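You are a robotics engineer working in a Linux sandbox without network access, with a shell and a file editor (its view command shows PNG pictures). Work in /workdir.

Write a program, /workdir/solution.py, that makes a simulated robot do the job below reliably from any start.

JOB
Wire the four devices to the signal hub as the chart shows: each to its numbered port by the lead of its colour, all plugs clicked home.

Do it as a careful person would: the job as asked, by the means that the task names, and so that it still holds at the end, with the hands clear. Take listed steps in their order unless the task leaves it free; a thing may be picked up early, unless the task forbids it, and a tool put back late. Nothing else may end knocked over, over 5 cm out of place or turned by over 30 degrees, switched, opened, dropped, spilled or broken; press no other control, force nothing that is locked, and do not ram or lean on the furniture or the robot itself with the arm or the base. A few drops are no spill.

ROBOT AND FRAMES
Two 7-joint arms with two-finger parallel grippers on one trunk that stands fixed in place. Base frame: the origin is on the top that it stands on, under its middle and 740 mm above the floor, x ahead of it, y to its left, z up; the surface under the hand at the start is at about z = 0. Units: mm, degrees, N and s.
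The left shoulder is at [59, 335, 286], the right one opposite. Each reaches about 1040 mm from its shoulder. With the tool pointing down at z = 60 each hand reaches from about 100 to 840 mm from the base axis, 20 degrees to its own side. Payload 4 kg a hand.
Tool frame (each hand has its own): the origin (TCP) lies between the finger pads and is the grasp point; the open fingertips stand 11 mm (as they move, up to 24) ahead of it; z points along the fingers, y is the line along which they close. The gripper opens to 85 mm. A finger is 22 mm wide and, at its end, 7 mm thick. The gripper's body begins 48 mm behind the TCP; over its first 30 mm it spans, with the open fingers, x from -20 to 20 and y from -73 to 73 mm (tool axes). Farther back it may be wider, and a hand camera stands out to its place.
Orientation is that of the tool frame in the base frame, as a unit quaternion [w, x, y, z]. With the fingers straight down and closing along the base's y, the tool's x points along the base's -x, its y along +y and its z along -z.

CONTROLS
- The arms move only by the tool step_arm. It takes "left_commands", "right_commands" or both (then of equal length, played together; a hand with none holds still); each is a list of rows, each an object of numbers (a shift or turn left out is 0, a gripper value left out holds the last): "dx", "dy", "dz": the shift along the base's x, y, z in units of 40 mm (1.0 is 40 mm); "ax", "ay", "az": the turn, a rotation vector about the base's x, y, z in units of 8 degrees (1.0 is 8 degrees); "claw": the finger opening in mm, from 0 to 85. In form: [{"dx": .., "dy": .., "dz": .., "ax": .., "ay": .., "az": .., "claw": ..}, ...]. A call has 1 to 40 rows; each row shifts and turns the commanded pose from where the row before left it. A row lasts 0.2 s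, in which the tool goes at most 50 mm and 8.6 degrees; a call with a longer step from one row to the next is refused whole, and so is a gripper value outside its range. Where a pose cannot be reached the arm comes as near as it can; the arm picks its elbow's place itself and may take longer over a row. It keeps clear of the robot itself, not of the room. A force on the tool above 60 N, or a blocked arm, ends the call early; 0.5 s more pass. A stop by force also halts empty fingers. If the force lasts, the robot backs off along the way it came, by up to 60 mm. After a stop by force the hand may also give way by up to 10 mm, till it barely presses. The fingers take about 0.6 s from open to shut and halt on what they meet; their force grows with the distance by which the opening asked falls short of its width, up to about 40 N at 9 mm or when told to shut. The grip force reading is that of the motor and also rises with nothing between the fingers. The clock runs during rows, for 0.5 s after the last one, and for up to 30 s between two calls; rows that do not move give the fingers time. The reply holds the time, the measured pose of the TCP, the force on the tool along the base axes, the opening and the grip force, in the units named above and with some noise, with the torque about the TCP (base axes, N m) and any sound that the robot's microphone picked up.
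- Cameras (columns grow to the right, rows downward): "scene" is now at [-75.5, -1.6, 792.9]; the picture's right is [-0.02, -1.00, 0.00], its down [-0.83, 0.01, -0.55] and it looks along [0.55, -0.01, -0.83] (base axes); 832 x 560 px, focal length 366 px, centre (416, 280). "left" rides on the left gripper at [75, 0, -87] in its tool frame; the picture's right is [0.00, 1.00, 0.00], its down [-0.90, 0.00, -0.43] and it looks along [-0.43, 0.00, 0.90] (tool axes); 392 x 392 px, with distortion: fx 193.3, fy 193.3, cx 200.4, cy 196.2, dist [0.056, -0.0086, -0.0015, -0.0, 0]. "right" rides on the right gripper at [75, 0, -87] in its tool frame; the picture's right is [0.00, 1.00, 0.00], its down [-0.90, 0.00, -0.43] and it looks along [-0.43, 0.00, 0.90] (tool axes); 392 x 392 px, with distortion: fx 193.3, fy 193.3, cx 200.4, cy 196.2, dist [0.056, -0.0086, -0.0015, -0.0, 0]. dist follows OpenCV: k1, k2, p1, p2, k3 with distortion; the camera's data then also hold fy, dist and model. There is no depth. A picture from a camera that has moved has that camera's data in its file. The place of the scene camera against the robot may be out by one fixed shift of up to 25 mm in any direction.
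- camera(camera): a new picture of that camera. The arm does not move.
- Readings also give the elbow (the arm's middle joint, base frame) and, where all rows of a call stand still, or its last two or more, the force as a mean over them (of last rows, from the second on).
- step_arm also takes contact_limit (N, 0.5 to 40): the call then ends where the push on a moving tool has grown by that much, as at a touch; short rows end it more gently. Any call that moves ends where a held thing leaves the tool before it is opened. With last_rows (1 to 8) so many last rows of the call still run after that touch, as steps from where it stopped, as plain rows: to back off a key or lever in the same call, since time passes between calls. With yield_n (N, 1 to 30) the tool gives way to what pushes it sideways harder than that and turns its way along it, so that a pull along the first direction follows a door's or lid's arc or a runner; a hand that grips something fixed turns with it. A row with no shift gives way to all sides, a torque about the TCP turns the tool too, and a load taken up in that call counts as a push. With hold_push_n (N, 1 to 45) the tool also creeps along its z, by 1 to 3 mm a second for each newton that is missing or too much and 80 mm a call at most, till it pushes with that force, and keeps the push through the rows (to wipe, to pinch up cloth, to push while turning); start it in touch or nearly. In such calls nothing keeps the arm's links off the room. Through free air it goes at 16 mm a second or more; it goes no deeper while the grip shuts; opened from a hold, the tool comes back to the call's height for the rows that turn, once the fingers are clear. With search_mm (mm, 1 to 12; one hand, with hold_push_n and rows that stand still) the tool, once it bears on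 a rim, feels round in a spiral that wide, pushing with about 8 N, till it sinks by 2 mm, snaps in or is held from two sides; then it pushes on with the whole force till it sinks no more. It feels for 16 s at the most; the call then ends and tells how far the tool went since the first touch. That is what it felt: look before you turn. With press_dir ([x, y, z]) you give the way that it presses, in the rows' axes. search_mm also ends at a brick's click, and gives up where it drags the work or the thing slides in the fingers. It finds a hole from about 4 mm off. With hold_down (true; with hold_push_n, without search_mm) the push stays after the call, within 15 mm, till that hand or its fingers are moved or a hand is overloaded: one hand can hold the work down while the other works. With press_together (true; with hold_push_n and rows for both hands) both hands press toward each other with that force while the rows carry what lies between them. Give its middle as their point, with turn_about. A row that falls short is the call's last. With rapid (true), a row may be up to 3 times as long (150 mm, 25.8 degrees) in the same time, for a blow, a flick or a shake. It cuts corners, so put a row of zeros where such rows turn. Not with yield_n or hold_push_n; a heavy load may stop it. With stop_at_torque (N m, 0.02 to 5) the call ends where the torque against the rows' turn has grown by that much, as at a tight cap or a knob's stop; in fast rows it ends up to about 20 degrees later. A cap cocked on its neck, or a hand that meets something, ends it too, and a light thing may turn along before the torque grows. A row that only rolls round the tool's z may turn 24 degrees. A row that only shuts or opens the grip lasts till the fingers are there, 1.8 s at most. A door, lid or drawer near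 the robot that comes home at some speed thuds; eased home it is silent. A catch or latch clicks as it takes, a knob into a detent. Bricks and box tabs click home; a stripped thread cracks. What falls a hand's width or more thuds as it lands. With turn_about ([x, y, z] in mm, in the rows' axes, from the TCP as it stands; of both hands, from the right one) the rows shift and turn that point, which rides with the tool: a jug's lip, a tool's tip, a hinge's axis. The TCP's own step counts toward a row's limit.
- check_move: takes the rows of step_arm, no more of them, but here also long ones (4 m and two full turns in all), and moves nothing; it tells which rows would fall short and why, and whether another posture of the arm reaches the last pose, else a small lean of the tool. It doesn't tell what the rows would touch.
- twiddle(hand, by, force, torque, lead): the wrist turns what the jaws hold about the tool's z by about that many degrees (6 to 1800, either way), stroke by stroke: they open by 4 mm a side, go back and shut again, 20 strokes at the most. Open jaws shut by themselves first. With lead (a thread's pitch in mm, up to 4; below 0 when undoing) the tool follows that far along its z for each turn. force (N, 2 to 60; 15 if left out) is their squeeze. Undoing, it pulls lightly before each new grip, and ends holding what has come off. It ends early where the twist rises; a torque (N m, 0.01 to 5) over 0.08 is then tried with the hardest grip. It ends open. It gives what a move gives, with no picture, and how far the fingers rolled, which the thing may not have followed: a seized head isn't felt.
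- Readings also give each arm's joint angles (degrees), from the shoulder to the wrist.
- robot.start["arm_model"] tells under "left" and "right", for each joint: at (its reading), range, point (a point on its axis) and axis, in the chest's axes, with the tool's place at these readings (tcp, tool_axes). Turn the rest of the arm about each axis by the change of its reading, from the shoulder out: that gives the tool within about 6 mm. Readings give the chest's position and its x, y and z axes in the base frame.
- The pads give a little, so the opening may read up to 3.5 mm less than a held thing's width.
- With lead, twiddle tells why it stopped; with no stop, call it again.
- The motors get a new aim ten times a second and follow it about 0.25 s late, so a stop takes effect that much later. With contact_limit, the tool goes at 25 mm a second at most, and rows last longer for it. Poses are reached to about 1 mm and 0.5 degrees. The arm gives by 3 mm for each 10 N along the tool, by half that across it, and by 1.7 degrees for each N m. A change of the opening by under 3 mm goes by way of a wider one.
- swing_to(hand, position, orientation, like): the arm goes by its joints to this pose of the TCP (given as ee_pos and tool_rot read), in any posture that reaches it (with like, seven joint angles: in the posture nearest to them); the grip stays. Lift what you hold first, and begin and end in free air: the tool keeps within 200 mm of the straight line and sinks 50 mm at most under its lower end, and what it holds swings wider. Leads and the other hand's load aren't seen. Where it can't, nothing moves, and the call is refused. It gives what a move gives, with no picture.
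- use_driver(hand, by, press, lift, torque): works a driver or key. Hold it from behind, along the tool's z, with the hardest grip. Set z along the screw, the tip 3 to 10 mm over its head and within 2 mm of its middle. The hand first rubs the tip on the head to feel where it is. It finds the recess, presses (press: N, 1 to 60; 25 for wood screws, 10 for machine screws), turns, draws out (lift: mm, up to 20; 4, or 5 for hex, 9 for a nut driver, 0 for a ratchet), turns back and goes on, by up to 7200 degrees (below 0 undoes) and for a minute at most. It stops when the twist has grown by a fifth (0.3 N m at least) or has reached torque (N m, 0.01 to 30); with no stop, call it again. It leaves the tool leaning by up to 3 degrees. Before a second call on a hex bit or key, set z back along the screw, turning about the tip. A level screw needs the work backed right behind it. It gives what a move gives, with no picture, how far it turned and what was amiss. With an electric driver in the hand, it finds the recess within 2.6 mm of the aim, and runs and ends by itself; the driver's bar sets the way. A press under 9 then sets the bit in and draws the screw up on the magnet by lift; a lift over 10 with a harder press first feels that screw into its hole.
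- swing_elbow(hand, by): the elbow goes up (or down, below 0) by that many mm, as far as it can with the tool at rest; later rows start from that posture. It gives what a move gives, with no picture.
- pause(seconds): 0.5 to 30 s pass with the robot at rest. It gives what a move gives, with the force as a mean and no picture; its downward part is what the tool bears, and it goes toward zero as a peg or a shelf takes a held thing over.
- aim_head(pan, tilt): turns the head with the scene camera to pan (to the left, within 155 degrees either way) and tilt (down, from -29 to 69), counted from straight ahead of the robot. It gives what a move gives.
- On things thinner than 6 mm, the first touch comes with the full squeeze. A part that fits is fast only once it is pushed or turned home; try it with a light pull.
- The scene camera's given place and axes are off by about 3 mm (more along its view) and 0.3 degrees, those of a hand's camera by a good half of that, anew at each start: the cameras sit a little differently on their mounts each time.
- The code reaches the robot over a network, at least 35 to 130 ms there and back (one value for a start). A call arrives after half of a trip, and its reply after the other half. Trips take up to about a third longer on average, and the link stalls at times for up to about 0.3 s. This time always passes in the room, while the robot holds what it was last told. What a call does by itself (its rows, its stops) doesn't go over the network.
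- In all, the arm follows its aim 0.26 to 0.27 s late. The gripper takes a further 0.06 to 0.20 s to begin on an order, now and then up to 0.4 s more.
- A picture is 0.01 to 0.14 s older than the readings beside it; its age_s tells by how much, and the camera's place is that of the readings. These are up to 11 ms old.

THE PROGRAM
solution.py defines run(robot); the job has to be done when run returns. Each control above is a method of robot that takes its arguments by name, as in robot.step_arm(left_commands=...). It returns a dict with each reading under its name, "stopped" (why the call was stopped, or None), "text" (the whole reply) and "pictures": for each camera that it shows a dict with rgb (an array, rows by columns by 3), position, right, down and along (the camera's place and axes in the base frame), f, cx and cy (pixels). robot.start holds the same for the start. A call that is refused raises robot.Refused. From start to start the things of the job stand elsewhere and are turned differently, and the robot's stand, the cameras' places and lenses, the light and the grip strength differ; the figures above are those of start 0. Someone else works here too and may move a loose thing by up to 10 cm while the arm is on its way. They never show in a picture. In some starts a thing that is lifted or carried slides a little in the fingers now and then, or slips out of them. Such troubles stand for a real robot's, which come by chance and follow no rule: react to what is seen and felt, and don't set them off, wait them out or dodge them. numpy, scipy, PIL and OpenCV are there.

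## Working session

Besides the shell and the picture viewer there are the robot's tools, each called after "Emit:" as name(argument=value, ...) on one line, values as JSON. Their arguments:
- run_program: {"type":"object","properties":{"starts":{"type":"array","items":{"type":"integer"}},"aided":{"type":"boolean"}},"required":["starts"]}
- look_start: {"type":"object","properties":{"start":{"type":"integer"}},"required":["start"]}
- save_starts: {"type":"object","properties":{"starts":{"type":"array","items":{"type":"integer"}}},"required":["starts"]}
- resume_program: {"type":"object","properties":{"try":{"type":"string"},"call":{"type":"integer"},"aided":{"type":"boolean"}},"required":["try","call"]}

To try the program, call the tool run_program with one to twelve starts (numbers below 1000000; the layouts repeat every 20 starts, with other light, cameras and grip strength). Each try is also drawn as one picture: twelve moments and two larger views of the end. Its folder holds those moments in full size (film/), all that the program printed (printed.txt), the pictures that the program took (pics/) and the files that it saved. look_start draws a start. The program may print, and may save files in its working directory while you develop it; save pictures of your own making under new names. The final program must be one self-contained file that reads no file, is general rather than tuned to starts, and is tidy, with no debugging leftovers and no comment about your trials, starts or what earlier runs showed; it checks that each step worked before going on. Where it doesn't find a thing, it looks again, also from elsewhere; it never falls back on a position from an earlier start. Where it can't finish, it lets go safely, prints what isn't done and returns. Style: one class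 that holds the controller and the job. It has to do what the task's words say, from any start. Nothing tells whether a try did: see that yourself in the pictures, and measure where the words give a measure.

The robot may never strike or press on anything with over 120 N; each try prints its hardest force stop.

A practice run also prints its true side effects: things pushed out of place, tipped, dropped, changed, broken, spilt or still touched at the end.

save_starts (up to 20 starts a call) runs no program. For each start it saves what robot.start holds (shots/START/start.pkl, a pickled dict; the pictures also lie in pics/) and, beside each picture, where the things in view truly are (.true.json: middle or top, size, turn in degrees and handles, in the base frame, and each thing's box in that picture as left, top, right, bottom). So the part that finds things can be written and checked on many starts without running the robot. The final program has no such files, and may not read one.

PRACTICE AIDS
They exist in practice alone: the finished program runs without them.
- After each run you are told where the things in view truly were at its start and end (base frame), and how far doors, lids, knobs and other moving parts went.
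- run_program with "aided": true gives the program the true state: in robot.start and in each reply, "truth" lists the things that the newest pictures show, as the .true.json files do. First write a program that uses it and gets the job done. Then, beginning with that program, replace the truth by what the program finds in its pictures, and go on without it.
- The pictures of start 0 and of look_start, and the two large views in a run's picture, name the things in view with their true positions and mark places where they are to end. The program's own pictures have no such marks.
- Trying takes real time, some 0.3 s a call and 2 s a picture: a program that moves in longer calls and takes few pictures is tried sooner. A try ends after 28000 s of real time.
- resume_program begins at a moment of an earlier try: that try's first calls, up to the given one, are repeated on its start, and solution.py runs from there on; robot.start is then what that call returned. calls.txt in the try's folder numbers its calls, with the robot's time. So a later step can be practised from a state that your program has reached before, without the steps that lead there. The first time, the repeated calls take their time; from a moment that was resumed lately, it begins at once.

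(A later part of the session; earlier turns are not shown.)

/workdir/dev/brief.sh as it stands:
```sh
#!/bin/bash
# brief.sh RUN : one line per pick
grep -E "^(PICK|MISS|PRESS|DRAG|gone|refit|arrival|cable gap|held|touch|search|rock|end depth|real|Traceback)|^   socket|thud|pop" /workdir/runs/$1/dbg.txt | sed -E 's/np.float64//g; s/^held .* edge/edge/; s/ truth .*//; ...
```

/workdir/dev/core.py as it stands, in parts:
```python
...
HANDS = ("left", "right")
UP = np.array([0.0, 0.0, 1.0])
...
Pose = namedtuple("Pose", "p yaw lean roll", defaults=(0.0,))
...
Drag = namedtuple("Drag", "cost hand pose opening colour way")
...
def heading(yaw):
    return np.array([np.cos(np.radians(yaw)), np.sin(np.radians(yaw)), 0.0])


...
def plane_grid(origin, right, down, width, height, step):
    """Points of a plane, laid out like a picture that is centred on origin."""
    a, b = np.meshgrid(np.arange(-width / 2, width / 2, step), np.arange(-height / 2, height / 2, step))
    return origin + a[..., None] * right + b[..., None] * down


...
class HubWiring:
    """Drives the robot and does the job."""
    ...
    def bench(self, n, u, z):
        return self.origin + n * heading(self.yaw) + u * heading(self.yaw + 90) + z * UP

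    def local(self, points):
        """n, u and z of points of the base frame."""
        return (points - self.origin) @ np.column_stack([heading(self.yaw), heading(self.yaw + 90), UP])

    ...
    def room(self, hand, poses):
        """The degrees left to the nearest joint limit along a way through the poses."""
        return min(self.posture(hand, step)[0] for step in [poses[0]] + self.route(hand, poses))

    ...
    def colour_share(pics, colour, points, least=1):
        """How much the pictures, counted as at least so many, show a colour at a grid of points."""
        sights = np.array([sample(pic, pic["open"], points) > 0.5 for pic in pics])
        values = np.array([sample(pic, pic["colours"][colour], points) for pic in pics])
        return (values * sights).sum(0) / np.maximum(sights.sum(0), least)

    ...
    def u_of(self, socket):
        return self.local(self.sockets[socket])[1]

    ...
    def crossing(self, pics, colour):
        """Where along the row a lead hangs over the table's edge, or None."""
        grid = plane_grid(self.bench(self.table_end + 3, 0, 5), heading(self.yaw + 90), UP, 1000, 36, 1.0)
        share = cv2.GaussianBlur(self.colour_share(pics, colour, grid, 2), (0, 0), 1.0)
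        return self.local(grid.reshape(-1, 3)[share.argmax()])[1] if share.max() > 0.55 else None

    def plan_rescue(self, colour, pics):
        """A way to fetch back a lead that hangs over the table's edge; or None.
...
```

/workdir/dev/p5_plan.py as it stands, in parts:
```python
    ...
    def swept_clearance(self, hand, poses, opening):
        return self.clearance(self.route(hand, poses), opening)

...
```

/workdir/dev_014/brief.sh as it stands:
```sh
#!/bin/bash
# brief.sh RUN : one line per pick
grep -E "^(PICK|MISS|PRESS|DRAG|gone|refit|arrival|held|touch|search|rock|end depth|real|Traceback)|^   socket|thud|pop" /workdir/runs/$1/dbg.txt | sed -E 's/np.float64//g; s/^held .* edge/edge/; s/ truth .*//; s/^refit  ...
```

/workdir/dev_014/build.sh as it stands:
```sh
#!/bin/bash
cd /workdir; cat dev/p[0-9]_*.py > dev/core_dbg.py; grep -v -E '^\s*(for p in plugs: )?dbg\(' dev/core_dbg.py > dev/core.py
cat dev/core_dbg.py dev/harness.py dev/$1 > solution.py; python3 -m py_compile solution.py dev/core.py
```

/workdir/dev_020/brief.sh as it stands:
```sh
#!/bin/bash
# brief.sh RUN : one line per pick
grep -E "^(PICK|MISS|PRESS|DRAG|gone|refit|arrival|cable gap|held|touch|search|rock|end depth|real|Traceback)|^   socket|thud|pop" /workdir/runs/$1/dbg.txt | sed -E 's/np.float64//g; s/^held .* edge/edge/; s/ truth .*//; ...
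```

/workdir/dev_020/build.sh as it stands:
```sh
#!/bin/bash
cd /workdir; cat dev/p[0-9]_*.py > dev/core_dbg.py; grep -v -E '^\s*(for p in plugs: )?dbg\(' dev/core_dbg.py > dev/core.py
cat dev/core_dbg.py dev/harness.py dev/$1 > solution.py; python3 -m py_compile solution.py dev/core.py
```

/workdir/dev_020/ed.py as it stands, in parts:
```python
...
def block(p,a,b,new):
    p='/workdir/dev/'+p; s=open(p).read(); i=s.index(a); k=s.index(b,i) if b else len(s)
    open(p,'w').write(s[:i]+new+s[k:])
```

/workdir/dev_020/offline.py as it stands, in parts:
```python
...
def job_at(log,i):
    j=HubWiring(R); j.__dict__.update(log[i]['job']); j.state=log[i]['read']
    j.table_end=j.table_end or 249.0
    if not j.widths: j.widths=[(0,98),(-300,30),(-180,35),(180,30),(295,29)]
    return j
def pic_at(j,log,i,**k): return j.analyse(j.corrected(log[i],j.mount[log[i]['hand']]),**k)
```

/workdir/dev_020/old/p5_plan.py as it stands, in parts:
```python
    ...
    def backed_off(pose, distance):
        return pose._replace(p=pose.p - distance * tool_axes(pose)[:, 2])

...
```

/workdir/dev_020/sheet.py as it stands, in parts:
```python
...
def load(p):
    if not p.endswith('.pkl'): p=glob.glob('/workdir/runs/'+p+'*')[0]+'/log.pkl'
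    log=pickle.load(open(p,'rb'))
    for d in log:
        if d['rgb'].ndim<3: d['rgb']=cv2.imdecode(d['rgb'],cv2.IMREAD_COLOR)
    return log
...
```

```bash
cd /workdir/dev; ls ../runs | tail -12; grep -n -E "SPOIL|find_work|look_over|DRAG|plug " ../runs/022_start41203/dbg.txt | sed -n '/SPOIL/,$p' | grep -E "pic|DRAG|plug|SPOIL" | head -30; cat sheet.py; cat offline.py
```

```text
021_start40404
021_start40510
021_start40615
021_start40719
022_start40202
022_start40303
022_start41014
022_start41102
022_start41203
022_start41305
022_start41407
022_start41509
313:SPOIL blue
329:  [pic 50] #191 look_over_table 
331:  [pic 51] #193 look_over_table 
333:  [pic 52] #195 look_over_table 
335:  [pic 53] #197 look_over_table 
337:  [pic 54] #199 look_over_table 
339:  [pic 55] #201 look_over_table 
341:  [pic 56] #203 look_over_table 
343:  [pic 57] #205 look_over_table 
345:  [pic 58] #207 look_over_table 
353:DRAG blue left [144. 179.  25.] -177 10 [204. 239.  50.] 13.1
365:  [pic 62] #223 look_over_table 
367:  [pic 63] #225 look_over_table 
369:  [pic 64] #227 look_over_table 
371:  [pic 65] #229 look_over_table 
373:  [pic 66] #231 look_over_table 
375:  [pic 67] #233 look_over_table 
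377:  [pic 68] #235 look_over_table 
379:  [pic 69] #237 look_over_table 
381:  [pic 70] #239 look_over_table 
389:DRAG blue left [149. 183.  24.] 3 0 [209. 123.  49.] 19.0
401:  [pic 74] #255 look_over_table 
403:  [pic 75] #257 look_over_table 
405:  [pic 76] #259 look_over_table 
407:  [pic 77] #261 look_over_table 
409:  [pic 78] #263 look_over_table 
411:  [pic 79] #265 look_over_table 
413:  [pic 80] #267 look_over_table 
415:  [pic 81] #269 look_over_table 
417:  [pic 82] #271 look_over_table 
import sys,pickle,cv2,numpy as np,glob
def sheet(ims,out,cols=4,scale=1.0,labels=None):
    h=max(i.shape[0] for i in ims); w=max(i.shape[1] for i in ims)
    L=[]
    for k,im in enumerate(ims):
        c=np.zeros((h,w,3),np.uint8); c[:im.shape[0],:im.shape[1]]=im
        if scale!=1: c=cv2.resize(c,None,fx=scale,fy=scale,interpolation=cv2.INTER_CUBIC if scale>1 else cv2.INTER_AREA)
        cv2.putText(c,str(k if labels is None else labels[k]),(4,16),0,0.5,(255,0,255),1); L.append(c)
    while len(L)%cols: L.append(np.zeros_like(L[0]))
    cv2.imwrite(out,np.vstack([np.hstack(L[i:i+cols]) for i in range(0,len(L),cols)])[:,:,::-1])
def load(p):
    if not p.endswith('.pkl'): p=glob.glob('/workdir/runs/'+p+'*')[0]+'/log.pkl'
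    log=pickle.load(open(p,'rb'))
    for d in log:
        if d['rgb'].ndim<3: d['rgb']=cv2.imdecode(d['rgb'],cv2.IMREAD_COLOR)
    return log
if __name__=='__main__':
    log=load(sys.argv[1])
    idx=eval(sys.argv[2],{"log":log}); sc=float(sys.argv[3]); cols=int(sys.argv[4])
    sheet([log[i]['rgb'] for i in idx],'/workdir/v/s.png',cols,sc,[f"{i} {log[i].get('tag','')[:30]}" for i in idx])
import sys,time; sys.path.insert(0,'/workdir/dev')
import core_dbg as C
from core_dbg import *
from sheet import *
np.set_printoptions(precision=1,suppress=True,linewidth=200)
C.dbg=print
def vs_truth(pl,T):
    c=[t for t in T or [] if t['name']==pl.colour+' plug']
    if not c: return None
    t=min(c,key=lambda t:np.linalg.norm(pl.p+7.5*pl.axis-t['centre']))
    e=pl.p+7.5*pl.axis-t['centre']; s=np.cross(UP,pl.axis)
    return np.array([e@pl.axis,e@s,e[2],(bearing(pl.axis)-t.get('yaw',0))%180-90,90-t.get('tilt',0)])
C.vs_truth=vs_truth
class R: start=None
def job_at(log,i):
    j=HubWiring(R); j.__dict__.update(log[i]['job']); j.state=log[i]['read']
    j.table_end=j.table_end or 249.0
    if not j.widths: j.widths=[(0,98),(-300,30),(-180,35),(180,30),(295,29)]
    return j
def pic_at(j,log,i,**k): return j.analyse(j.corrected(log[i],j.mount[log[i]['hand']]),**k)
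```

```bash
cd /workdir/dev; python3 sheet.py 022_start41203 "range(50,59)" 1.0 3; cat > /tmp/e9.py <<'E'
import sys; sys.path.insert(0,'/workdir/dev')
from offline import *
log=load('022_start41203')
for idx in ([50,51,52],range(50,56),range(50,59)):
    idx=list(idx)
    j=job_at(log,idx[-1]); j.hand=log[idx[-1]]['hand']
    pics=[pic_at(j,log,i) for i in idx]
    print(j.table_end,j.yaw,j.origin,j.crossing(pics,'blue'),j.plan_rescue('blue',pics))
    grid = plane_grid(j.bench(j.table_end + 3, 0, 5), heading(j.yaw + 90), UP, 1000, 36, 1.0)
    share = cv2.GaussianBlur(j.colour_share(pics, 'blue', grid, 2), (0, 0), 1.0); print(share.max(), j.local(grid.reshape(-1,3)[share.argmax()]))
E
python3 /tmp/e9.py
```

```text
247.99999999999991 -45.06356094332037 [424.9  70.3   0. ] 169.99999999999994 None
0.9998197340507449 [251. 170.   1.]
247.99999999999991 -45.06356094332037 [424.9  70.3   0. ] 169.99999999999994 None
0.9982258888948737 [251. 170.   0.]
247.99999999999991 -45.06356094332037 [424.9  70.3   0. ] 170.99999999999994 None
0.9974060952447229 [251. 171.   1.]
```

View /workdir/v/s.png

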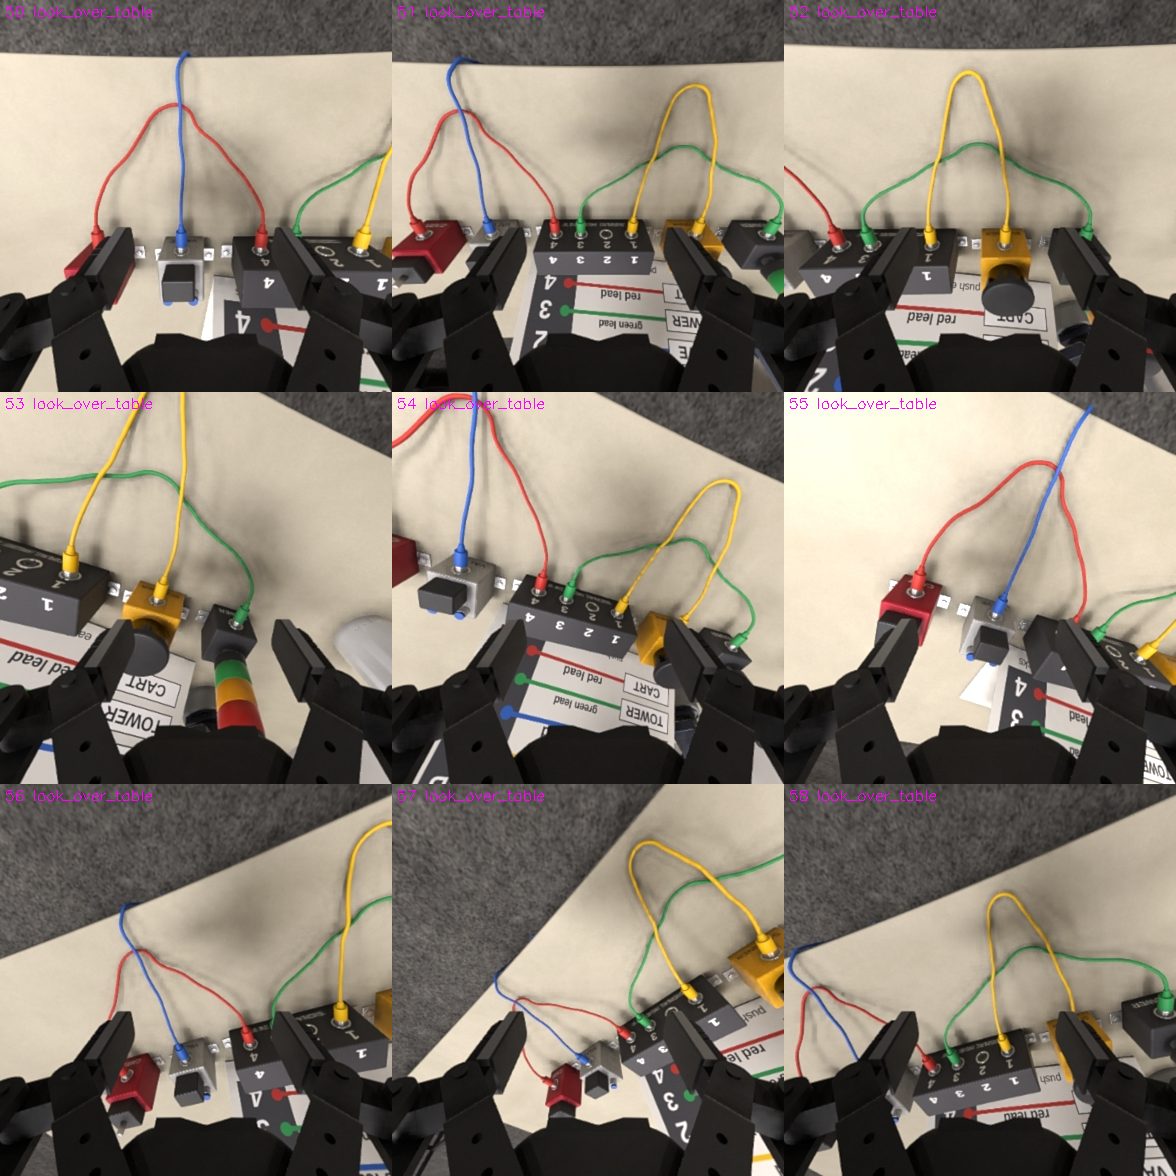

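```bash
cd /workdir/dev; cat layouts.py | head -30; cat > /tmp/e10.py <<'E'
import sys,os,glob; sys.path.insert(0,'/workdir/dev')
from offline import *
import pickle
C.dbg=lambda *a:None
if not os.path.exists('/tmp/stands.pkl'):
    st={}
    for d in sorted(glob.glob('/workdir/runs/0*_start*'),reverse=True):
        k=int(d.split('start')[1].split('_')[0])%20
        if k in st or not os.path.exists(d+'/log.pkl'): continue
        log=pickle.load(open(d+'/log.pkl','rb'))
        jb=log[-1].get('job')
        if jb and jb.get('widths') and len(jb['sockets'])==8 and jb.get('wiring'): st[k]=jb
    pickle.dump(st,open('/tmp/stands.pkl','wb'))
st=pickle.load(open('/tmp/stands.pkl','rb'))
for k in sorted(st):
    j=HubWiring(R); j.__dict__.update(st[k]); j.shifts=defaultdict(list); j.table_end=249.; j.hand='left'
    out=[]; t=time.time()
    for colour,ends in j.wiring.items():
        for e in ends:
            for du in (-70,0,70):
                j.seated={e:colour}; j.crossing=lambda p,c:j.u_of(e)+du
                r=j.plan_rescue(colour,[]); out.append('-' if r is None else str(min(int(r.cost),9)))
            out.append(' ')
    print(k,round(j.yaw),np.round(j.origin[:2]),''.join(out),round((time.time()-t)/24,1))
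E
python3 /tmp/e10.py
```

```text
import sys; sys.path.insert(0,'dev')
from core import *
from sheet import sheet
import pickle
class R:
    def __init__(s,st): s.start=st
    def aim_head(s,**k): return s.start
    def camera(s,**k): return s.start
ims=[]
for k in range(20):
    st=pickle.load(open(f'shots/{k}/start.pkl','rb'))
    j=HubWiring(R(st)); j.spot_row()
    pic=st['pictures']['scene']
    g=plane_grid(j.bench(110,0,5),heading(j.yaw+90),heading(j.yaw),800,420,1.6)
    ims.append(sample(pic,pic['rgb'],g)); print(k,np.round(j.origin),round(j.yaw))
sheet(ims,'v/s.png',4,1.0)
0 45 [425. -71.] 33- 000 --- -00 --- 000 111 111  0.1
1 0 [ 401. -100.] 000 000 000 000 000 000 000 000  0.2
2 -45 [425.  70.] --- 00- 222 000 -33 222 --- 000  0.1
3 -45 [425.  70.] --- 00- 222 000 -33 222 --- 000  0.1
4 45 [354.   1.] --- 000 --- 000 --- 000 33- 000  0.1
5 45 [354.   1.] --- 000 --- 000 --- 000 33- 000  0.1
6 0 [401.  -0.] 000 000 000 000 000 000 000 000  0.2
7 0 [401.   1.] 000 000 000 000 000 000 000 000  0.1
8 0 [401.   1.] 000 000 000 000 000 000 000 000  0.2
9 0 [ 401. -100.] 000 000 000 000 000 000 000 000  0.1
10 0 [401.   0.] 000 000 000 000 000 000 000 000  0.2
11 0 [400.  -0.] 000 000 000 000 000 000 000 000  0.1
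12 45 [354.   0.] --- 000 --- 000 --- 000 33- 000  0.1
13 45 [354.   1.] --- 000 --- 000 --- 000 33- 000  0.1
14 -45 [425.  70.] --- 00- 222 000 -33 222 --- 000  0.1
15 0 [ 401. -100.] 000 000 000 000 000 000 000 000  0.1
16 0 [401.  -0.] 000 000 000 000 000 000 000 000  0.2
17 0 [401.  50.] 000 000 000 000 000 000 000 000  0.1
18 45 [425. -71.] 33- 000 --- -00 --- 000 111 111  0.1
19 0 [401. 100.] 000 000 000 000 000 000 000 000  0.1
```

```bash
cd /workdir/dev; cat ed.py; cat > /tmp/e11.py <<'E'
import sys,os,glob; sys.path.insert(0,'/workdir/dev')
from offline import *
import pickle
st=pickle.load(open('/tmp/stands.pkl','rb'))
for k in (0,2,4):
    j=HubWiring(R); j.__dict__.update(st[k]); j.table_end=249.
    print('layout',k,round(j.yaw))
    for u in (-370,-300,-180,-67,67,180,295,365):
        row=[]
        for z in (-5,170):
          for flip in (0,180):
            row.append([max(round(j.room(h,[Pose(j.bench(266,u,z),j.yaw+flip,lean if flip else -lean)])) for h in HANDS) for lean in (0,12,24)])
        print(u,np.round(j.bench(266,u,0)[:2]),row)
E
python3 /tmp/e11.py
```

```text
def edit(p,*pairs):
    p='/workdir/dev/'+p; s=open(p).read()
    for a,b in pairs:
        assert a in s,(p,a)
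        s=s.replace(a,b)
    open(p,'w').write(s)
def block(p,a,b,new):
    p='/workdir/dev/'+p; s=open(p).read(); i=s.index(a); k=s.index(b,i) if b else len(s)
    open(p,'w').write(s[:i]+new+s[k:])
layout 0 45
-370 [ 875. -144.] [[-32, -25, -10], [-32, -25, -10], [-35, -28, -22], [-35, -28, -22]]
-300 [826. -95.] [[-28, -21, 2], [-28, -21, 2], [-30, -24, 12], [-30, -24, 12]]
-180 [741. -10.] [[-22, 4, 11], [-22, 4, 11], [-25, 12, 24], [-25, 6, 10]]
-67 [661.  70.] [[11, 13, 15], [11, 13, 13], [21, 25, 29], [21, 25, 26]]
67 [566. 165.] [[24, 25, 25], [24, 25, 25], [39, 42, 35], [27, 33, 35]]
180 [486. 245.] [[18, 11, 15], [18, 11, 13], [42, 36, 30], [23, 32, 30]]
295 [405. 326.] [[6, 6, 13], [6, 6, 12], [26, 19, 26], [18, 19, 12]]
365 [356. 376.] [[-1, 1, 9], [-1, 1, 9], [19, 11, 21], [13, 11, 11]]
layout 2 -45
-370 [ 351. -379.] [[-1, 1, 9], [-1, 1, 9], [18, 10, 21], [13, 10, 11]]
-300 [ 401. -330.] [[5, 6, 12], [5, 6, 12], [25, 18, 25], [18, 18, 11]]
-180 [ 486. -245.] [[18, 11, 15], [18, 11, 13], [42, 36, 30], [23, 32, 30]]
-67 [ 566. -165.] [[24, 25, 25], [24, 25, 25], [39, 42, 35], [27, 33, 35]]
67 [661. -70.] [[11, 13, 15], [11, 13, 13], [21, 25, 29], [21, 25, 26]]
180 [741.   9.] [[-22, 4, 11], [-22, 4, 11], [-25, 12, 24], [-25, 6, 10]]
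295 [822.  91.] [[-27, -21, 3], [-27, -21, 3], [-30, -23, 13], [-30, -23, 13]]
365 [871. 140.] [[-32, -25, -8], [-32, -25, -8], [-34, -28, -21], [-34, -28, -21]]
layout 4 45
-370 [804. -73.] [[-26, -7, 5], [-26, -7, 5], [-29, -22, 16], [-29, -22, 12]]
-300 [754. -23.] [[-23, 2, 10], [-23, 2, 10], [-25, 7, 22], [-25, 7, 10]]
-180 [669.  61.] [[9, 11, 15], [9, 11, 11], [19, 23, 29], [19, 23, 24]]
-67 [590. 141.] [[21, 23, 22], [21, 23, 22], [35, 38, 36], [27, 34, 36]]
67 [495. 236.] [[20, 12, 15], [20, 12, 15], [44, 38, 32], [24, 32, 32]]
180 [415. 316.] [[7, 7, 13], [7, 5, 11], [28, 21, 26], [19, 21, 14]]
295 [334. 397.] [[-4, -2, 7], [-4, -2, 7], [16, 8, 18], [11, 8, 12]]
365 [284. 447.] [[-29, -22, 1], [-29, -22, 1], [12, 3, 9], [4, 3, 9]]
```

```bash
cd /workdir/dev; python3 - <<'E'
from ed import *
block('p5_plan.py',"        for sense, aside, turn, flip, hand in itertools.product((1, -1), (150, 110)","        return min(options, key=lambda option: option.cost, default=None)",
'''        for sense, aside, turn, flip, lean, hand in itertools.product((1, -1), (150, 110), (80, 40, 0), (0, 180),
                                                                      (0, 14, 22, 30), HANDS):
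            beyond = self.table_end + 17 + lean / 6
            places = ((beyond, u, -5, 0), (beyond, u, 45, 0), (self.table_end - 35, (u + root) / 2, 170, 0),
                      (110, root + sense * 60, 235, 0), (110, root - sense * aside / 2, 190, turn / 2),
                      (125, root - sense * aside, 50, turn))
            leans = np.array([1, 1, 1, 0.7, 0.5, 0.3]) * (lean if flip else -lean)
            pose, *way = [Pose(self.bench(*place), self.yaw + flip + sense * yaw, inward)
                          for (*place, yaw), inward in zip(places, leans)]
            room = self.room(hand, [self.backed_off(pose, 70), pose, *way])
            if room > 0 and self.swept_clearance(hand, way, 4) > 5:
                cost = ((150 - aside) / 30 + 3 * (sense != side) + (80 - turn) / 40 + lean / 8
                        + max(8 - room, 0) / 2 + 0.7 * (hand != self.hand))
                options.append(Drag(cost, hand, pose, 40, colour, way))
''')
E
./build.sh t5.py; python3 /tmp/e10.py
```

```text
0 45 [425. -71.] 223 000 543 200 -97 000 222 111  0.8
1 0 [ 401. -100.] 000 000 000 000 000 001 100 000  0.8
2 -45 [425.  70.] 68- 001 111 000 321 111 234 000  0.8
3 -45 [425.  70.] 68- 001 111 000 321 111 234 000  0.8
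4 45 [354.   1.] 678 000 222 000 653 000 223 000  0.8
5 45 [354.   1.] 678 000 222 000 653 000 223 000  0.8
6 0 [401.  -0.] 000 100 000 001 000 000 000 010  0.8
7 0 [401.   1.] 000 100 000 001 000 000 000 010  0.9
8 0 [401.   1.] 000 100 000 001 000 000 000 010  0.9
9 0 [ 401. -100.] 000 000 000 000 000 001 100 000  0.8
10 0 [401.   0.] 000 100 000 001 000 000 000 010  0.9
11 0 [400.  -0.] 000 100 000 001 000 000 000 010  0.8
12 45 [354.   0.] 678 000 222 000 653 000 223 000  0.8
13 45 [354.   1.] 678 000 222 000 653 000 223 000  0.8
14 -45 [425.  70.] 68- 001 111 000 321 111 234 000  0.8
15 0 [ 401. -100.] 000 000 000 000 000 001 100 000  0.8
16 0 [401.  -0.] 000 100 000 001 000 000 000 010  0.8
17 0 [401.  50.] 000 000 000 010 000 100 000 000  0.8
18 45 [425. -71.] 223 000 543 200 -97 000 222 111  0.8
19 0 [401. 100.] 000 000 001 000 000 000 000 100  0.8
```

```bash
cd /workdir/dev; cat odd.sh; ./brief.sh 022_start41509 | cut -c1-400; echo; ./brief.sh 022_start41407 | cut -c1-400
```

```text
#!/bin/bash
# odd.sh RUNPREFIX : only the unusual picks
for d in /workdir/runs/$1*; do r=$(basename $d); echo "== $r $(grep ^real $d/dbg.txt)"; ./brief.sh $r | grep -E "MISS|PRESS|DRAG|gone|search|rock|!!|False|Trace|edge -?[3-9]|edge None|arrival [3-9]|^s[0-9]|pitch -?[1-9]|touch [0-5]\." ; grep -E "CONTACT" $d/dbg.txt | grep -v -E "nudge/(plug_in|push_home|put_down)" | cut -c1-150; done
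PICK red [148. 28. 8.] to 5 [ 22. 295. 45.] 1.8 left 20 0 32|refit 0.9 [-0.6 -0.2 0. ] 0 None|arrival 2.4|edge 0.25|touch 7.7|end 13.4 True
PICK blue [170. 131. 8.] to 4 [ 22. 180. 45.] 4.8 left 20 0 32|refit 0.83 [-1.9 -2.9 0. ] 0 None|arrival 2.0|edge 5.75|touch 8.4|rock 4 False|rock 4 False|rock 4 False|rock -16 False|rock -4 False|end 15.1 False
s0 0.5 {4: -3.75, 5: 1.25}
PRESS blue 4|arrival 0.4|s0 0.5 {4: -3.75, 5: 1.0}
PRESS blue 4|arrival 2.3|rock 4 False|rock 4 False|rock 4 False|rock -16 False|rock -4 False
s0 0.5 {4: -4.75, 5: 0.75}
PRESS blue 4|arrival 0.9|rock 4 False|rock 4 False|rock 4 False|rock -16 False|rock -4 False
s0 0.5 {4: -5.25, 5: 0.75}
PRESS blue 4|arrival 1.1|rock 4 False|rock 4 True
s0 0.5 {4: -4.25, 5: 1.0}
PICK green [ 93. -91. 8.] to None [160. -24. 8.] 8.6 right 20 0 32|refit 0.9 [-0.1 -0.8 0. ] 0 None|arrival 2.0
PICK yellow [64. 23. 8.] to 6 [ 22. -180. 45.] 9.2 right 20 -7 32|refit 0.9 [-0.5 0.4 0. ] 0 None|arrival 2.5|edge 1.75|touch 8.7|end 14.6 True
PICK green [ 66. -102. 8.] to 7 [ 22. -299. 45.] 1.0 right 20 0 32|refit 0.91 [-0.2 -0.6 0. ] 0 None|arrival 1.4|edge 1.25|touch 7.7|rock 4 False|rock 4 True|end 14.2 True
PICK yellow [123. -70. 8.] to 0 [ 22. -67. 45.] 2.5 right 20 0 32|refit 0.91 [ 0.1 -0.7 0. ] 0 None|arrival 1.5|edge 1.0|touch 2.5|search 13.3|end 13.3 True
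PICK green [129. -19. 8.] to 2 [22. 22. 45.] 0.0 right 20 0 32|refit 0.91 [ 0.2 -0.2 0. ] 0 None|arrival 1.7|edge -0.5|touch 8.1|end 13.4 True
PICK red [ 9. 137. 28.] to None [76. 69. 8.] 11.1 left 5 -14 32|refit 0.71 [ 0.6 -1.3 -0.5] -47 None|arrival 2.5
PICK blue [ 43. 180. 39.] to 4 [ 22. 180. 45.] 5.6 left 20 0 32|gone 0.42 [5.7 0.7 0. ]|MISS
PICK blue [202. 87. 8.] to 4 [ 22. 180. 45.] 3.0 left 20 0 32|refit 0.92 [ 0.1 -0.4 0. ] 0 None|arrival 1.1|MISS
PICK red [78. 98. 8.] to 3 [22. 67. 45.] 7.3 left 14 7 32|refit 0.92 [-0.4 -0.7 0. ] 0 None|arrival 2.0|edge 0.25|touch 7.3|end 12.7 True
PICK blue [ 39. 182. 39.] to None [ 74. 182. 8.] 9.5 left 20 0 32|gone 0.0 [0. 0. 0.]|MISS
DRAG blue left [100. 191. 24.] 12 0 [155. 191. 49.] 12.6|arrival 5.0|cable gap 2.9|!!pop #345|s0 0.5 {0: 1.0, 2: 0.5, 3: -0.75, 5: -2.25, 6: 0.75, 7: -0.75}
PRESS red 5|arrival 0.4
PRESS red 3|arrival 2.3
PRESS green 7|arrival 1.2|s0 0.5 {0: 1.0, 2: 0.5, 3: 1.0, 5: 0.5, 6: 0.75, 7: -1.0}
PICK blue [ 76. 175. 8.] to 4 [ 22. 180. 45.] 3.7 right 14 0 32|refit 0.92 [-0.3 -0.7 0. ] 0 None|arrival 2.3|edge 2.0|touch 10.5|end 15.3 True
PICK blue [127. 70. 8.] to None [360. 180. 8.] 1.6 left 20 0 32|refit 0.92 [-0.2 -1. 0. ] 0 None|arrival 0.5
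DRAG blue left [265. 216. -5.] 0 0.0 [125. 330. 50.] -5.3|arrival 2.6|cable gap 3.2
PICK blue [180. 90. 8.] to 1 [ 22. -22. 45.] 0.6 left 14 0 32|refit 0.93 [ 0.1 -0.4 0. ] 0 None|arrival 2.2|edge 1.75|touch 8.3|end 14.1 True
s0 0.75 {0: 1.25, 1: 0.25, 2: 0.75, 3: 1.0, 4: -1.0, 5: 0.75, 6: 0.75, 7: -1.25}
real 1753 cpu 104|

PICK green [ 70. -144. 8.] to None [ 70. -179. 8.] 5.9 right 20 -7 32|refit 0.9 [-0.6 -0.3 0. ] 0 None|arrival 1.0
PICK green [ 33. -143. 8.] to 7 [ 23. -300. 45.] 5.9 right 27 0 40.0|refit 0.89 [-0.2 -0.5 0. ] 0 None|arrival 1.7|edge 4.5|touch 1.5|search 13.3|end 13.3 True
PICK red [86. -5. 8.] to None [86. 90. 8.] 5.1 left 20 0 32|refit 0.93 [-1.3 0.7 0. ] 0 None|arrival 1.6
PICK red [46. 39. 8.] to 4 [ 23. 295. 45.] 7.6 left 20 7 40.0|refit 0.93 [1. 0.8 0. ] 0 None|arrival 0.9|MISS
PICK red [41. 4. 8.] to 4 [ 23. 295. 45.] 6.7 left 20 7 40.0|refit 0.93 [0.9 0.2 0. ] 0 None|arrival 1.7|MISS
PICK blue [164. 59. 8.] to 5 [ 22. 180. 45.] 8.0 left 20 0 32|refit 0.93 [-0. 0.6 0. ] 0 None|arrival 2.0|edge 1.25|touch 8.0|end 12.6 True
PICK yellow [132. -35. 8.] to None [ 65. -102. 8.] 6.6 right 20 0 32|refit 0.91 [ 1.2 -0.5 0. ] 0 None|arrival 1.8
PICK red [113. 18. 8.] to None [156. -24. 8.] 8.2 right 20 0 32|refit 0.92 [-0.4 -0.2 0. ] 0 None|arrival 1.0
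PICK yellow [ 66. -100. 8.] to 6 [ 22. -180. 45.] 9.8 right 20 0 32|refit 0.91 [-0.5 -0. 0. ] 0 None|arrival 2.0|edge -0.25|touch 7.8|end 12.4 True
PICK yellow [167. -78. 8.] to 0 [ 22. -68. 44.] 9.2 right 20 0 32|refit 0.9 [-0.2 -0.5 0. ] 0 None|arrival 1.8|edge 0.25|touch 7.7|end 12.4 True
PICK red [40. -2. 8.] to 4 [ 23. 295. 45.] 10.8 left 27 0 40.0|refit 0.92 [-0.6 0.1 0. ] 0 None|arrival 1.0|edge 6.0|touch -1.0|search 5.4|end 5.4 False|MISS
s0 1.5 {0: 1.5, 5: 0.5, 6: 2.0, 7: 1.5}
PICK red [ 29. 287. 8.] to 4 [ 23. 295. 45.] 1.1 left 20 0 32|refit 0.9 [ 0.8 -0.2 0. ] 0 None|arrival 2.5|edge -0.5|touch 7.1|end 12.9 True
PICK red [144. 12. 8.] to None [360. 295. 8.] 0.8 left 20 0 32|refit 0.93 [0.2 0.7 0. ] 0 None|arrival 0.5
PICK blue [226. 79. 8.] to 1 [ 22. -23. 44.] 0.0 left 20 0 32|refit 0.93 [0.4 1. 0. ] 0 None|arrival 1.0|edge 3.75|touch 8.4|end 14.0 True
PICK green [ 76. -199. 8.] to 2 [22. 23. 45.] 2.0 right 20 0 32|refit 0.92 [0.3 0.1 0. ] 0 None|arrival 1.2|edge 0.25|touch 8.2|end 13.4 True
DRAG red left [266. 329. -5.] 0 0.0 [125. 445. 50.] -5.3|arrival 5.4|cable gap 3.3
PICK red [134. 249. 8.] to 3 [22. 67. 45.] 0.0 left 20 0 32|refit 0.93 [0.1 1.6 0. ] 0 None|arrival 1.2|edge 1.0|touch 6.9|end 12.3 True
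s0 1.5 {0: 1.5, 1: 0.75, 2: 0.75, 3: 1.5, 4: 1.5, 5: -0.25, 6: 2.25, 7: 1.75}
PRESS blue 5|arrival 1.6|s0 1.25 {0: 1.5, 1: 0.5, 2: 0.75, 3: 1.75, 4: 1.25, 5: 0.5, 6: 2.0, 7: 1.5}
real 1392 cpu 79|
```

Emit:
run_program(starts=[41203,50000,50104,50212,50314,50418])

```text
start 41203: the program ran to its end; ended at 550 s after 226 calls; force stops 0; side effects: none; picture: runs/023_start41203/film.png
truly, at the start (base frame, mm): yellow lead middle [379.0, -297.0, 3.0]; yellow plug middle [415.0, -173.0, 8.0], turned -25.0 degrees; yellow plug middle [453.0, -191.0, 8.0], turned -25.0 degrees; green lead middle [390.0, -49.0, 3.0]; green plug middle [508.0, 5.0, 8.0], turned -78.0 degrees; green plug middle [517.0, -36.0, 8.0], turned -78.0 degrees; blue lead middle [722.0, 58.0, 3.0]; blue plug middle [598.0, 22.0, 8.0], turned -65.0 degrees; blue plug middle [616.0, -16.0, 8.0], turned 116.0 degrees; red lead middle [703.0, 202.0, 3.0]; red plug middle [578.0, 170.0, 8.0], turned 114.0 degrees; red plug middle [595.0, 131.0, 8.0], turned -67.0 degrees; wiring chart middle [236.0, 170.0, 133.0], turned 36.0 degrees
truly, at the end (base frame, mm): yellow lead middle [432.0, -118.0, 28.0]; yellow plug middle [307.0, -67.0, 46.0], turned 46.0 degrees; yellow plug middle [387.0, 13.0, 45.0], turned 46.0 degrees; green lead middle [398.0, -101.0, 24.0]; green plug middle [450.0, 76.0, 46.0], turned 54.0 degrees; blue lead middle [567.0, 40.0, 31.0]; blue plug middle [563.0, 187.0, 45.0], turned -127.0 degrees; blue plug middle [419.0, 45.0, 45.0], turned 45.0 degrees; red lead middle [643.0, 112.0, 24.0]; red plug middle [643.0, 269.0, 45.0], turned 44.0 degrees; red plug middle [482.0, 108.0, 45.0], turned 38.0 degrees
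spoiled blue
All four devices are wired as the chart shows.
8 seated 0 misses {'blue': 1} {} {}

start 50000: the program ran to its end; ended at 542 s after 242 calls; force stops 0; side effects: none; picture: runs/023_start50000/film.png
truly, at the start (base frame, mm): yellow lead middle [624.0, -31.0, 3.0]; yellow plug middle [496.0, -15.0, 8.0], turned -107.0 degrees; yellow plug middle [508.0, 25.0, 8.0], turned -107.0 degrees; green lead middle [672.0, -103.0, 3.0]; green plug middle [543.0, -103.0, 8.0], turned 81.0 degrees; green plug middle [549.0, -62.0, 8.0], turned 81.0 degrees; blue lead middle [393.0, 236.0, 3.0]; blue plug middle [464.0, 128.0, 8.0], turned 43.0 degrees; blue plug middle [495.0, 157.0, 8.0], turned 42.0 degrees; red lead middle [334.0, 130.0, 3.0]; red plug middle [391.0, 14.0, 8.0], turned -144.0 degrees; red plug middle [425.0, 38.0, 8.0], turned 35.0 degrees; wiring chart middle [257.0, -221.0, 133.0], turned 128.0 degrees
truly, at the end (base frame, mm): yellow lead middle [609.0, -60.0, 23.0]; yellow plug middle [562.0, -188.0, 45.0], turned -38.0 degrees; yellow plug middle [482.0, -108.0, 46.0], turned 150.0 degrees; green lead middle [577.0, -114.0, 44.0]; green plug middle [647.0, -272.0, 45.0], turned 131.0 degrees; green plug middle [419.0, -44.0, 46.0], turned 135.0 degrees; blue lead middle [459.0, 78.0, 24.0]; blue plug middle [307.0, 67.0, 45.0], turned 133.0 degrees; blue plug middle [450.0, -76.0, 45.0], turned 132.0 degrees; red lead middle [383.0, 149.0, 23.0]; red plug middle [226.0, 148.0, 45.0], turned -42.0 degrees; red plug middle [387.0, -12.0, 44.0], turned -54.0 degrees
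spoiled green
All four devices are wired as the chart shows.
8 seated 0 misses {'green': 1} {} {}

start 50104: the program ran to its end; ended at 526 s after 228 calls; force stops 0; side effects: none; picture: runs/023_start50104/film.png
truly, at the start (base frame, mm): yellow lead middle [484.0, -13.0, 7.0]; yellow plug middle [382.0, 66.0, 8.0], turned 40.0 degrees; yellow plug middle [414.0, 93.0, 8.0], turned -139.0 degrees; green lead middle [629.0, -20.0, 3.0]; green plug middle [502.0, 6.0, 8.0], turned 69.0 degrees; green plug middle [517.0, 45.0, 8.0], turned 69.0 degrees; blue lead middle [426.0, 247.0, 3.0]; blue plug middle [453.0, 121.0, 8.0], turned -159.0 degrees; blue plug middle [492.0, 136.0, 8.0], turned -159.0 degrees; red lead middle [342.0, 289.0, 3.0]; red plug middle [368.0, 163.0, 8.0], turned -159.0 degrees; red plug middle [407.0, 178.0, 8.0], turned 21.0 degrees; wiring chart middle [274.0, -233.0, 133.0], turned 124.0 degrees
truly, at the end (base frame, mm): yellow lead middle [524.0, 16.0, 31.0]; yellow plug middle [492.0, -117.0, 45.0], turned -47.0 degrees; yellow plug middle [412.0, -37.0, 45.0], turned 134.0 degrees; green lead middle [515.0, -35.0, 40.0]; green plug middle [348.0, 26.0, 45.0], turned -49.0 degrees; green plug middle [576.0, -202.0, 45.0], turned 131.0 degrees; blue lead middle [390.0, 147.0, 23.0]; blue plug middle [237.0, 137.0, 45.0], turned -48.0 degrees; blue plug middle [380.0, -6.0, 45.0], turned 127.0 degrees; red lead middle [315.0, 217.0, 24.0]; red plug middle [156.0, 219.0, 45.0], turned -37.0 degrees; red plug middle [316.0, 58.0, 45.0], turned 134.0 degrees
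spoiled yellow
All four devices are wired as the chart shows.
8 seated 0 misses {'yellow': 1} {} {}

start 50212: the program ran to its end; ended at 639 s after 271 calls; force stops 0; side effects: none; picture: runs/023_start50212/film.png
truly, at the start (base frame, mm): yellow lead middle [635.0, -37.0, 3.0]; yellow plug middle [535.0, 46.0, 8.0], turned -139.0 degrees; yellow plug middle [567.0, 73.0, 8.0], turned -139.0 degrees; green lead middle [554.0, -88.0, 3.0]; green plug middle [441.0, -25.0, 8.0], turned 52.0 degrees; green plug middle [467.0, 8.0, 8.0], turned 52.0 degrees; blue lead middle [348.0, 305.0, 3.0]; blue plug middle [399.0, 185.0, 8.0], turned 36.0 degrees; blue plug middle [436.0, 212.0, 8.0], turned -145.0 degrees; red lead middle [373.0, 196.0, 4.0]; red plug middle [452.0, 83.0, 8.0], turned 42.0 degrees; red plug middle [479.0, 134.0, 8.0], turned 44.0 degrees; wiring chart middle [286.0, -237.0, 133.0], turned 140.0 degrees
truly, at the end (base frame, mm): yellow lead middle [540.0, 9.0, 26.0]; yellow plug middle [491.0, -117.0, 46.0], turned 160.0 degrees; yellow plug middle [412.0, -37.0, 46.0], turned 142.0 degrees; green lead middle [524.0, -26.0, 24.0]; green plug middle [576.0, -202.0, 46.0], turned -52.0 degrees; green plug middle [348.0, 26.0, 45.0], turned -48.0 degrees; blue lead middle [343.0, 151.0, 30.0]; blue plug middle [380.0, -5.0, 45.0], turned -42.0 degrees; blue plug middle [237.0, 137.0, 44.0], turned -53.0 degrees; red lead middle [282.0, 130.0, 35.0]; red plug middle [156.0, 219.0, 45.0], turned -41.0 degrees; red plug middle [317.0, 58.0, 46.0], turned 138.0 degrees
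spoiled red
All four devices are wired as the chart shows.
8 seated 0 misses {'red': 2, 'blue': 1} {} {7: 1}

start 50314: the program ran to its end; ended at 680 s after 294 calls; force stops 0; side effects: none; picture: runs/023_start50314/film.png
truly, at the start (base frame, mm): yellow lead middle [360.0, -278.0, 3.0]; yellow plug middle [413.0, -160.0, 8.0], turned 147.0 degrees; yellow plug middle [448.0, -184.0, 8.0], turned 147.0 degrees; green lead middle [399.0, -83.0, 3.0]; green plug middle [498.0, 0.0, 8.0], turned -60.0 degrees; green plug middle [519.0, -36.0, 8.0], turned -60.0 degrees; blue lead middle [732.0, 186.0, 5.0]; blue plug middle [657.0, 81.0, 8.0], turned 138.0 degrees; blue plug middle [694.0, 63.0, 8.0], turned 152.0 degrees; red lead middle [666.0, 165.0, 3.0]; red plug middle [540.0, 138.0, 8.0], turned -69.0 degrees; red plug middle [555.0, 99.0, 8.0], turned -72.0 degrees; wiring chart middle [297.0, 274.0, 133.0], turned 53.0 degrees
truly, at the end (base frame, mm): yellow lead middle [429.0, -115.0, 33.0]; yellow plug middle [308.0, -67.0, 45.0], turned 44.0 degrees; yellow plug middle [387.0, 13.0, 46.0], turned 46.0 degrees; green lead middle [399.0, -100.0, 25.0]; green plug middle [451.0, 76.0, 45.0], turned 52.0 degrees; blue lead middle [572.0, 35.0, 24.0]; blue plug middle [562.0, 187.0, 45.0], turned -127.0 degrees; blue plug middle [419.0, 44.0, 46.0], turned 39.0 degrees; red lead middle [641.0, 108.0, 25.0]; red plug middle [643.0, 268.0, 45.0], turned -130.0 degrees; red plug middle [482.0, 108.0, 45.0], turned 44.0 degrees; wiring chart middle [297.0, 274.0, 133.0], turned 53.0 degrees
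spoiled yellow
All four devices are wired as the chart shows.
8 seated 0 misses {'yellow': 1, 'blue': 2} {} {1: 1}

start 50418: the program ran to its end; ended at 719 s after 303 calls; force stops 0; side effects: none; picture: runs/023_start50418/film.png
truly, at the start (base frame, mm): yellow lead middle [605.0, -48.0, 3.0]; yellow plug middle [487.0, 6.0, 8.0], turned -124.0 degrees; yellow plug middle [511.0, 40.0, 8.0], turned -124.0 degrees; green lead middle [638.0, -180.0, 3.0]; green plug middle [542.0, -93.0, 8.0], turned 39.0 degrees; green plug middle [574.0, -68.0, 8.0], turned 40.0 degrees; blue lead middle [432.0, 231.0, 3.0]; blue plug middle [471.0, 108.0, 8.0], turned 27.0 degrees; blue plug middle [508.0, 127.0, 8.0], turned -153.0 degrees; red lead middle [229.0, 159.0, 3.0]; red plug middle [334.0, 80.0, 8.0], turned -104.0 degrees; red plug middle [344.0, 120.0, 8.0], turned 76.0 degrees; wiring chart middle [228.0, -185.0, 133.0], turned 129.0 degrees
truly, at the end (base frame, mm): yellow lead middle [610.0, -61.0, 23.0]; yellow plug middle [562.0, -187.0, 46.0], turned -51.0 degrees; yellow plug middle [482.0, -108.0, 45.0], turned 134.0 degrees; green lead middle [574.0, -110.0, 46.0]; green plug middle [646.0, -272.0, 45.0], turned -52.0 degrees; green plug middle [419.0, -45.0, 46.0], turned -45.0 degrees; blue lead middle [464.0, 74.0, 26.0]; blue plug middle [308.0, 67.0, 46.0], turned -26.0 degrees; blue plug middle [450.0, -76.0, 45.0], turned 130.0 degrees; red lead middle [388.0, 138.0, 23.0]; red plug middle [227.0, 148.0, 45.0], turned -37.0 degrees; red plug middle [387.0, -12.0, 44.0], turned 148.0 degrees
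spoiled green
All four devices are wired as the chart shows.
8 seated 1 misses {'red': 2, 'yellow': 1, 'green': 1} {'green': 1} {}
```

```bash
cd /workdir/dev; grep -n -E "PICK|PRESS|pic |rock|depth|held|snap|pop" ../runs/022_start41509/dbg.txt | sed -n 18,100p | cut -c1-210
```

```text
76:held [-0.6  0.  20.2] 20.1 edge 0.25 truth None
80:touch depth 7.7
81:  #48 t114 step_ l nudge/push_home/plug_in/handle p[28, 295, 63] q[-5, 48, -34, 96, 20, 61, -36] F[0.2, 0.8, 0.8] g15.6 snap stopped in row 7 (left hand): CONTACT li
82:end depth 13.4 True
86:  [pic 16] #52 look_over_table 
88:  [pic 17] #54 look_over_table 
90:  [pic 18] #56 look_over_table 
107:PICK blue [170. 131.   8.] to 4 [ 22. 180.  45.] 4.8 left 20 0 32
109:  [pic 19] #58 look_again/handle 
119:  [pic 20] #65 check_hold/handle 
120:held [-4.2 -0.  21.5] 19.9 edge 5.75 truth None
124:touch depth 8.4
127:rock 4 False
129:rock 4 False
131:rock 4 False
133:rock -16 False
135:rock -4 False
136:end depth 15.1 False
140:  [pic 21] #78 check_sockets/inspect 
142:  [pic 22] #80 check_sockets/inspect 
146:  [pic 23] #84 check_sockets/inspect 
148:PRESS blue 4 (np.float64(0.0), 'right', Pose(p=array([431.6,  80.1,  59.1]), yaw=-0.05709211354262323, lean=20, roll=0), 32)
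160:  [pic 24] #95 check_sockets/inspect 
162:  [pic 25] #97 check_sockets/inspect 
164:  [pic 26] #99 check_sockets/inspect 
166:PRESS blue 4 (np.float64(0.0), 'right', Pose(p=array([431.6,  80.1,  59.1]), yaw=-0.05709211354262323, lean=20, roll=0), 32)
176:rock 4 False
178:rock 4 False
180:rock 4 False
182:rock -16 False
184:rock -4 False
190:  [pic 27] #116 check_sockets/inspect 
192:  [pic 28] #118 check_sockets/inspect 
194:  [pic 29] #120 check_sockets/inspect 
196:PRESS blue 4 (np.float64(0.0), 'right', Pose(p=array([432.6,  80.1,  59.1]), yaw=-0.05709211354262323, lean=20, roll=0), 32)
206:rock 4 False
208:rock 4 False
210:rock 4 False
212:rock -16 False
214:rock -4 False
220:  [pic 30] #137 check_sockets/inspect 
222:  [pic 31] #139 check_sockets/inspect 
224:  [pic 32] #141 check_sockets/inspect 
226:PRESS blue 4 (np.float64(0.0), 'right', Pose(p=array([433.1,  80.1,  59.1]), yaw=-0.05709211354262323, lean=20, roll=0), 32)
236:rock 4 False
237:  #150 t321 step_ r push_home/press_in/inspect p[29, 178, 58] q[31, 62, -18, 59, -2, 78, -44] F[22.2, 3.8, 0.8] g15.6 snap 
238:rock 4 True
244:  [pic 33] #155 check_sockets/inspect 
246:  [pic 34] #157 check_sockets/inspect 
248:  [pic 35] #159 check_sockets/inspect 
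251:  [pic 36] #161 look_over_table 
253:  [pic 37] #163 look_over_table 
255:  [pic 38] #165 look_over_table 
271:PICK green [ 93. -91.   8.] to None [160. -24.   8.] 8.6 right 20 0 32
273:  [pic 39] #167 look_again/handle 
287:  [pic 40] #178 look_over_table 
289:  [pic 41] #180 look_over_table 
291:  [pic 42] #182 look_over_table 
307:PICK yellow [64. 23.  8.] to 6 [  22. -180.   45.] 9.2 right 20 -7 32
309:  [pic 43] #184 look_again/handle 
319:  [pic 44] #191 check_hold/handle 
320:held [ 1.4  0.  22.5] 20.4 edge 1.75 truth None
323:touch depth 8.7
324:  #194 t431 step_ r nudge/push_home/plug_in/handle p[27, -180, 69] q[6, 40, 0, 101, -2, 57, -5] F[-2.7, -1.4, -0.7] g15.5 snap stopped in row 7 (right hand): CONTACT l
325:end depth 14.6 True
329:  [pic 45] #198 look_over_table 
331:  [pic 46] #200 look_over_table 
333:  [pic 47] #202 look_over_table 
347:PICK green [  66. -102.    8.] to 7 [  22. -299.   45.] 1.0 right 20 0 32
349:  [pic 48] #204 look_again/handle 
359:  [pic 49] #211 check_hold/handle 
360:held [-0.7  0.  20.2] 19.9 edge 1.25 truth None
364:touch depth 7.7
367:rock 4 False
368:  #217 t486 step_ r push_home/plug_in/handle p[29, -300, 64] q[-7, 44, 2, 95, 2, 64, 7] F[22.1, -1.0, -5.4] g15.7 snap 
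369:rock 4 True
370:end depth 14.2 True
374:  [pic 50] #221 look_over_table 
376:  [pic 51] #223 look_over_table 
378:  [pic 52] #225 look_over_table 
390:PICK yellow [123. -70.   8.] to 0 [ 22. -67.  45.] 2.5 right 20 0 32
392:  [pic 53] #227 look_again/handle 
402:  [pic 54] #234 check_hold/handle 
```

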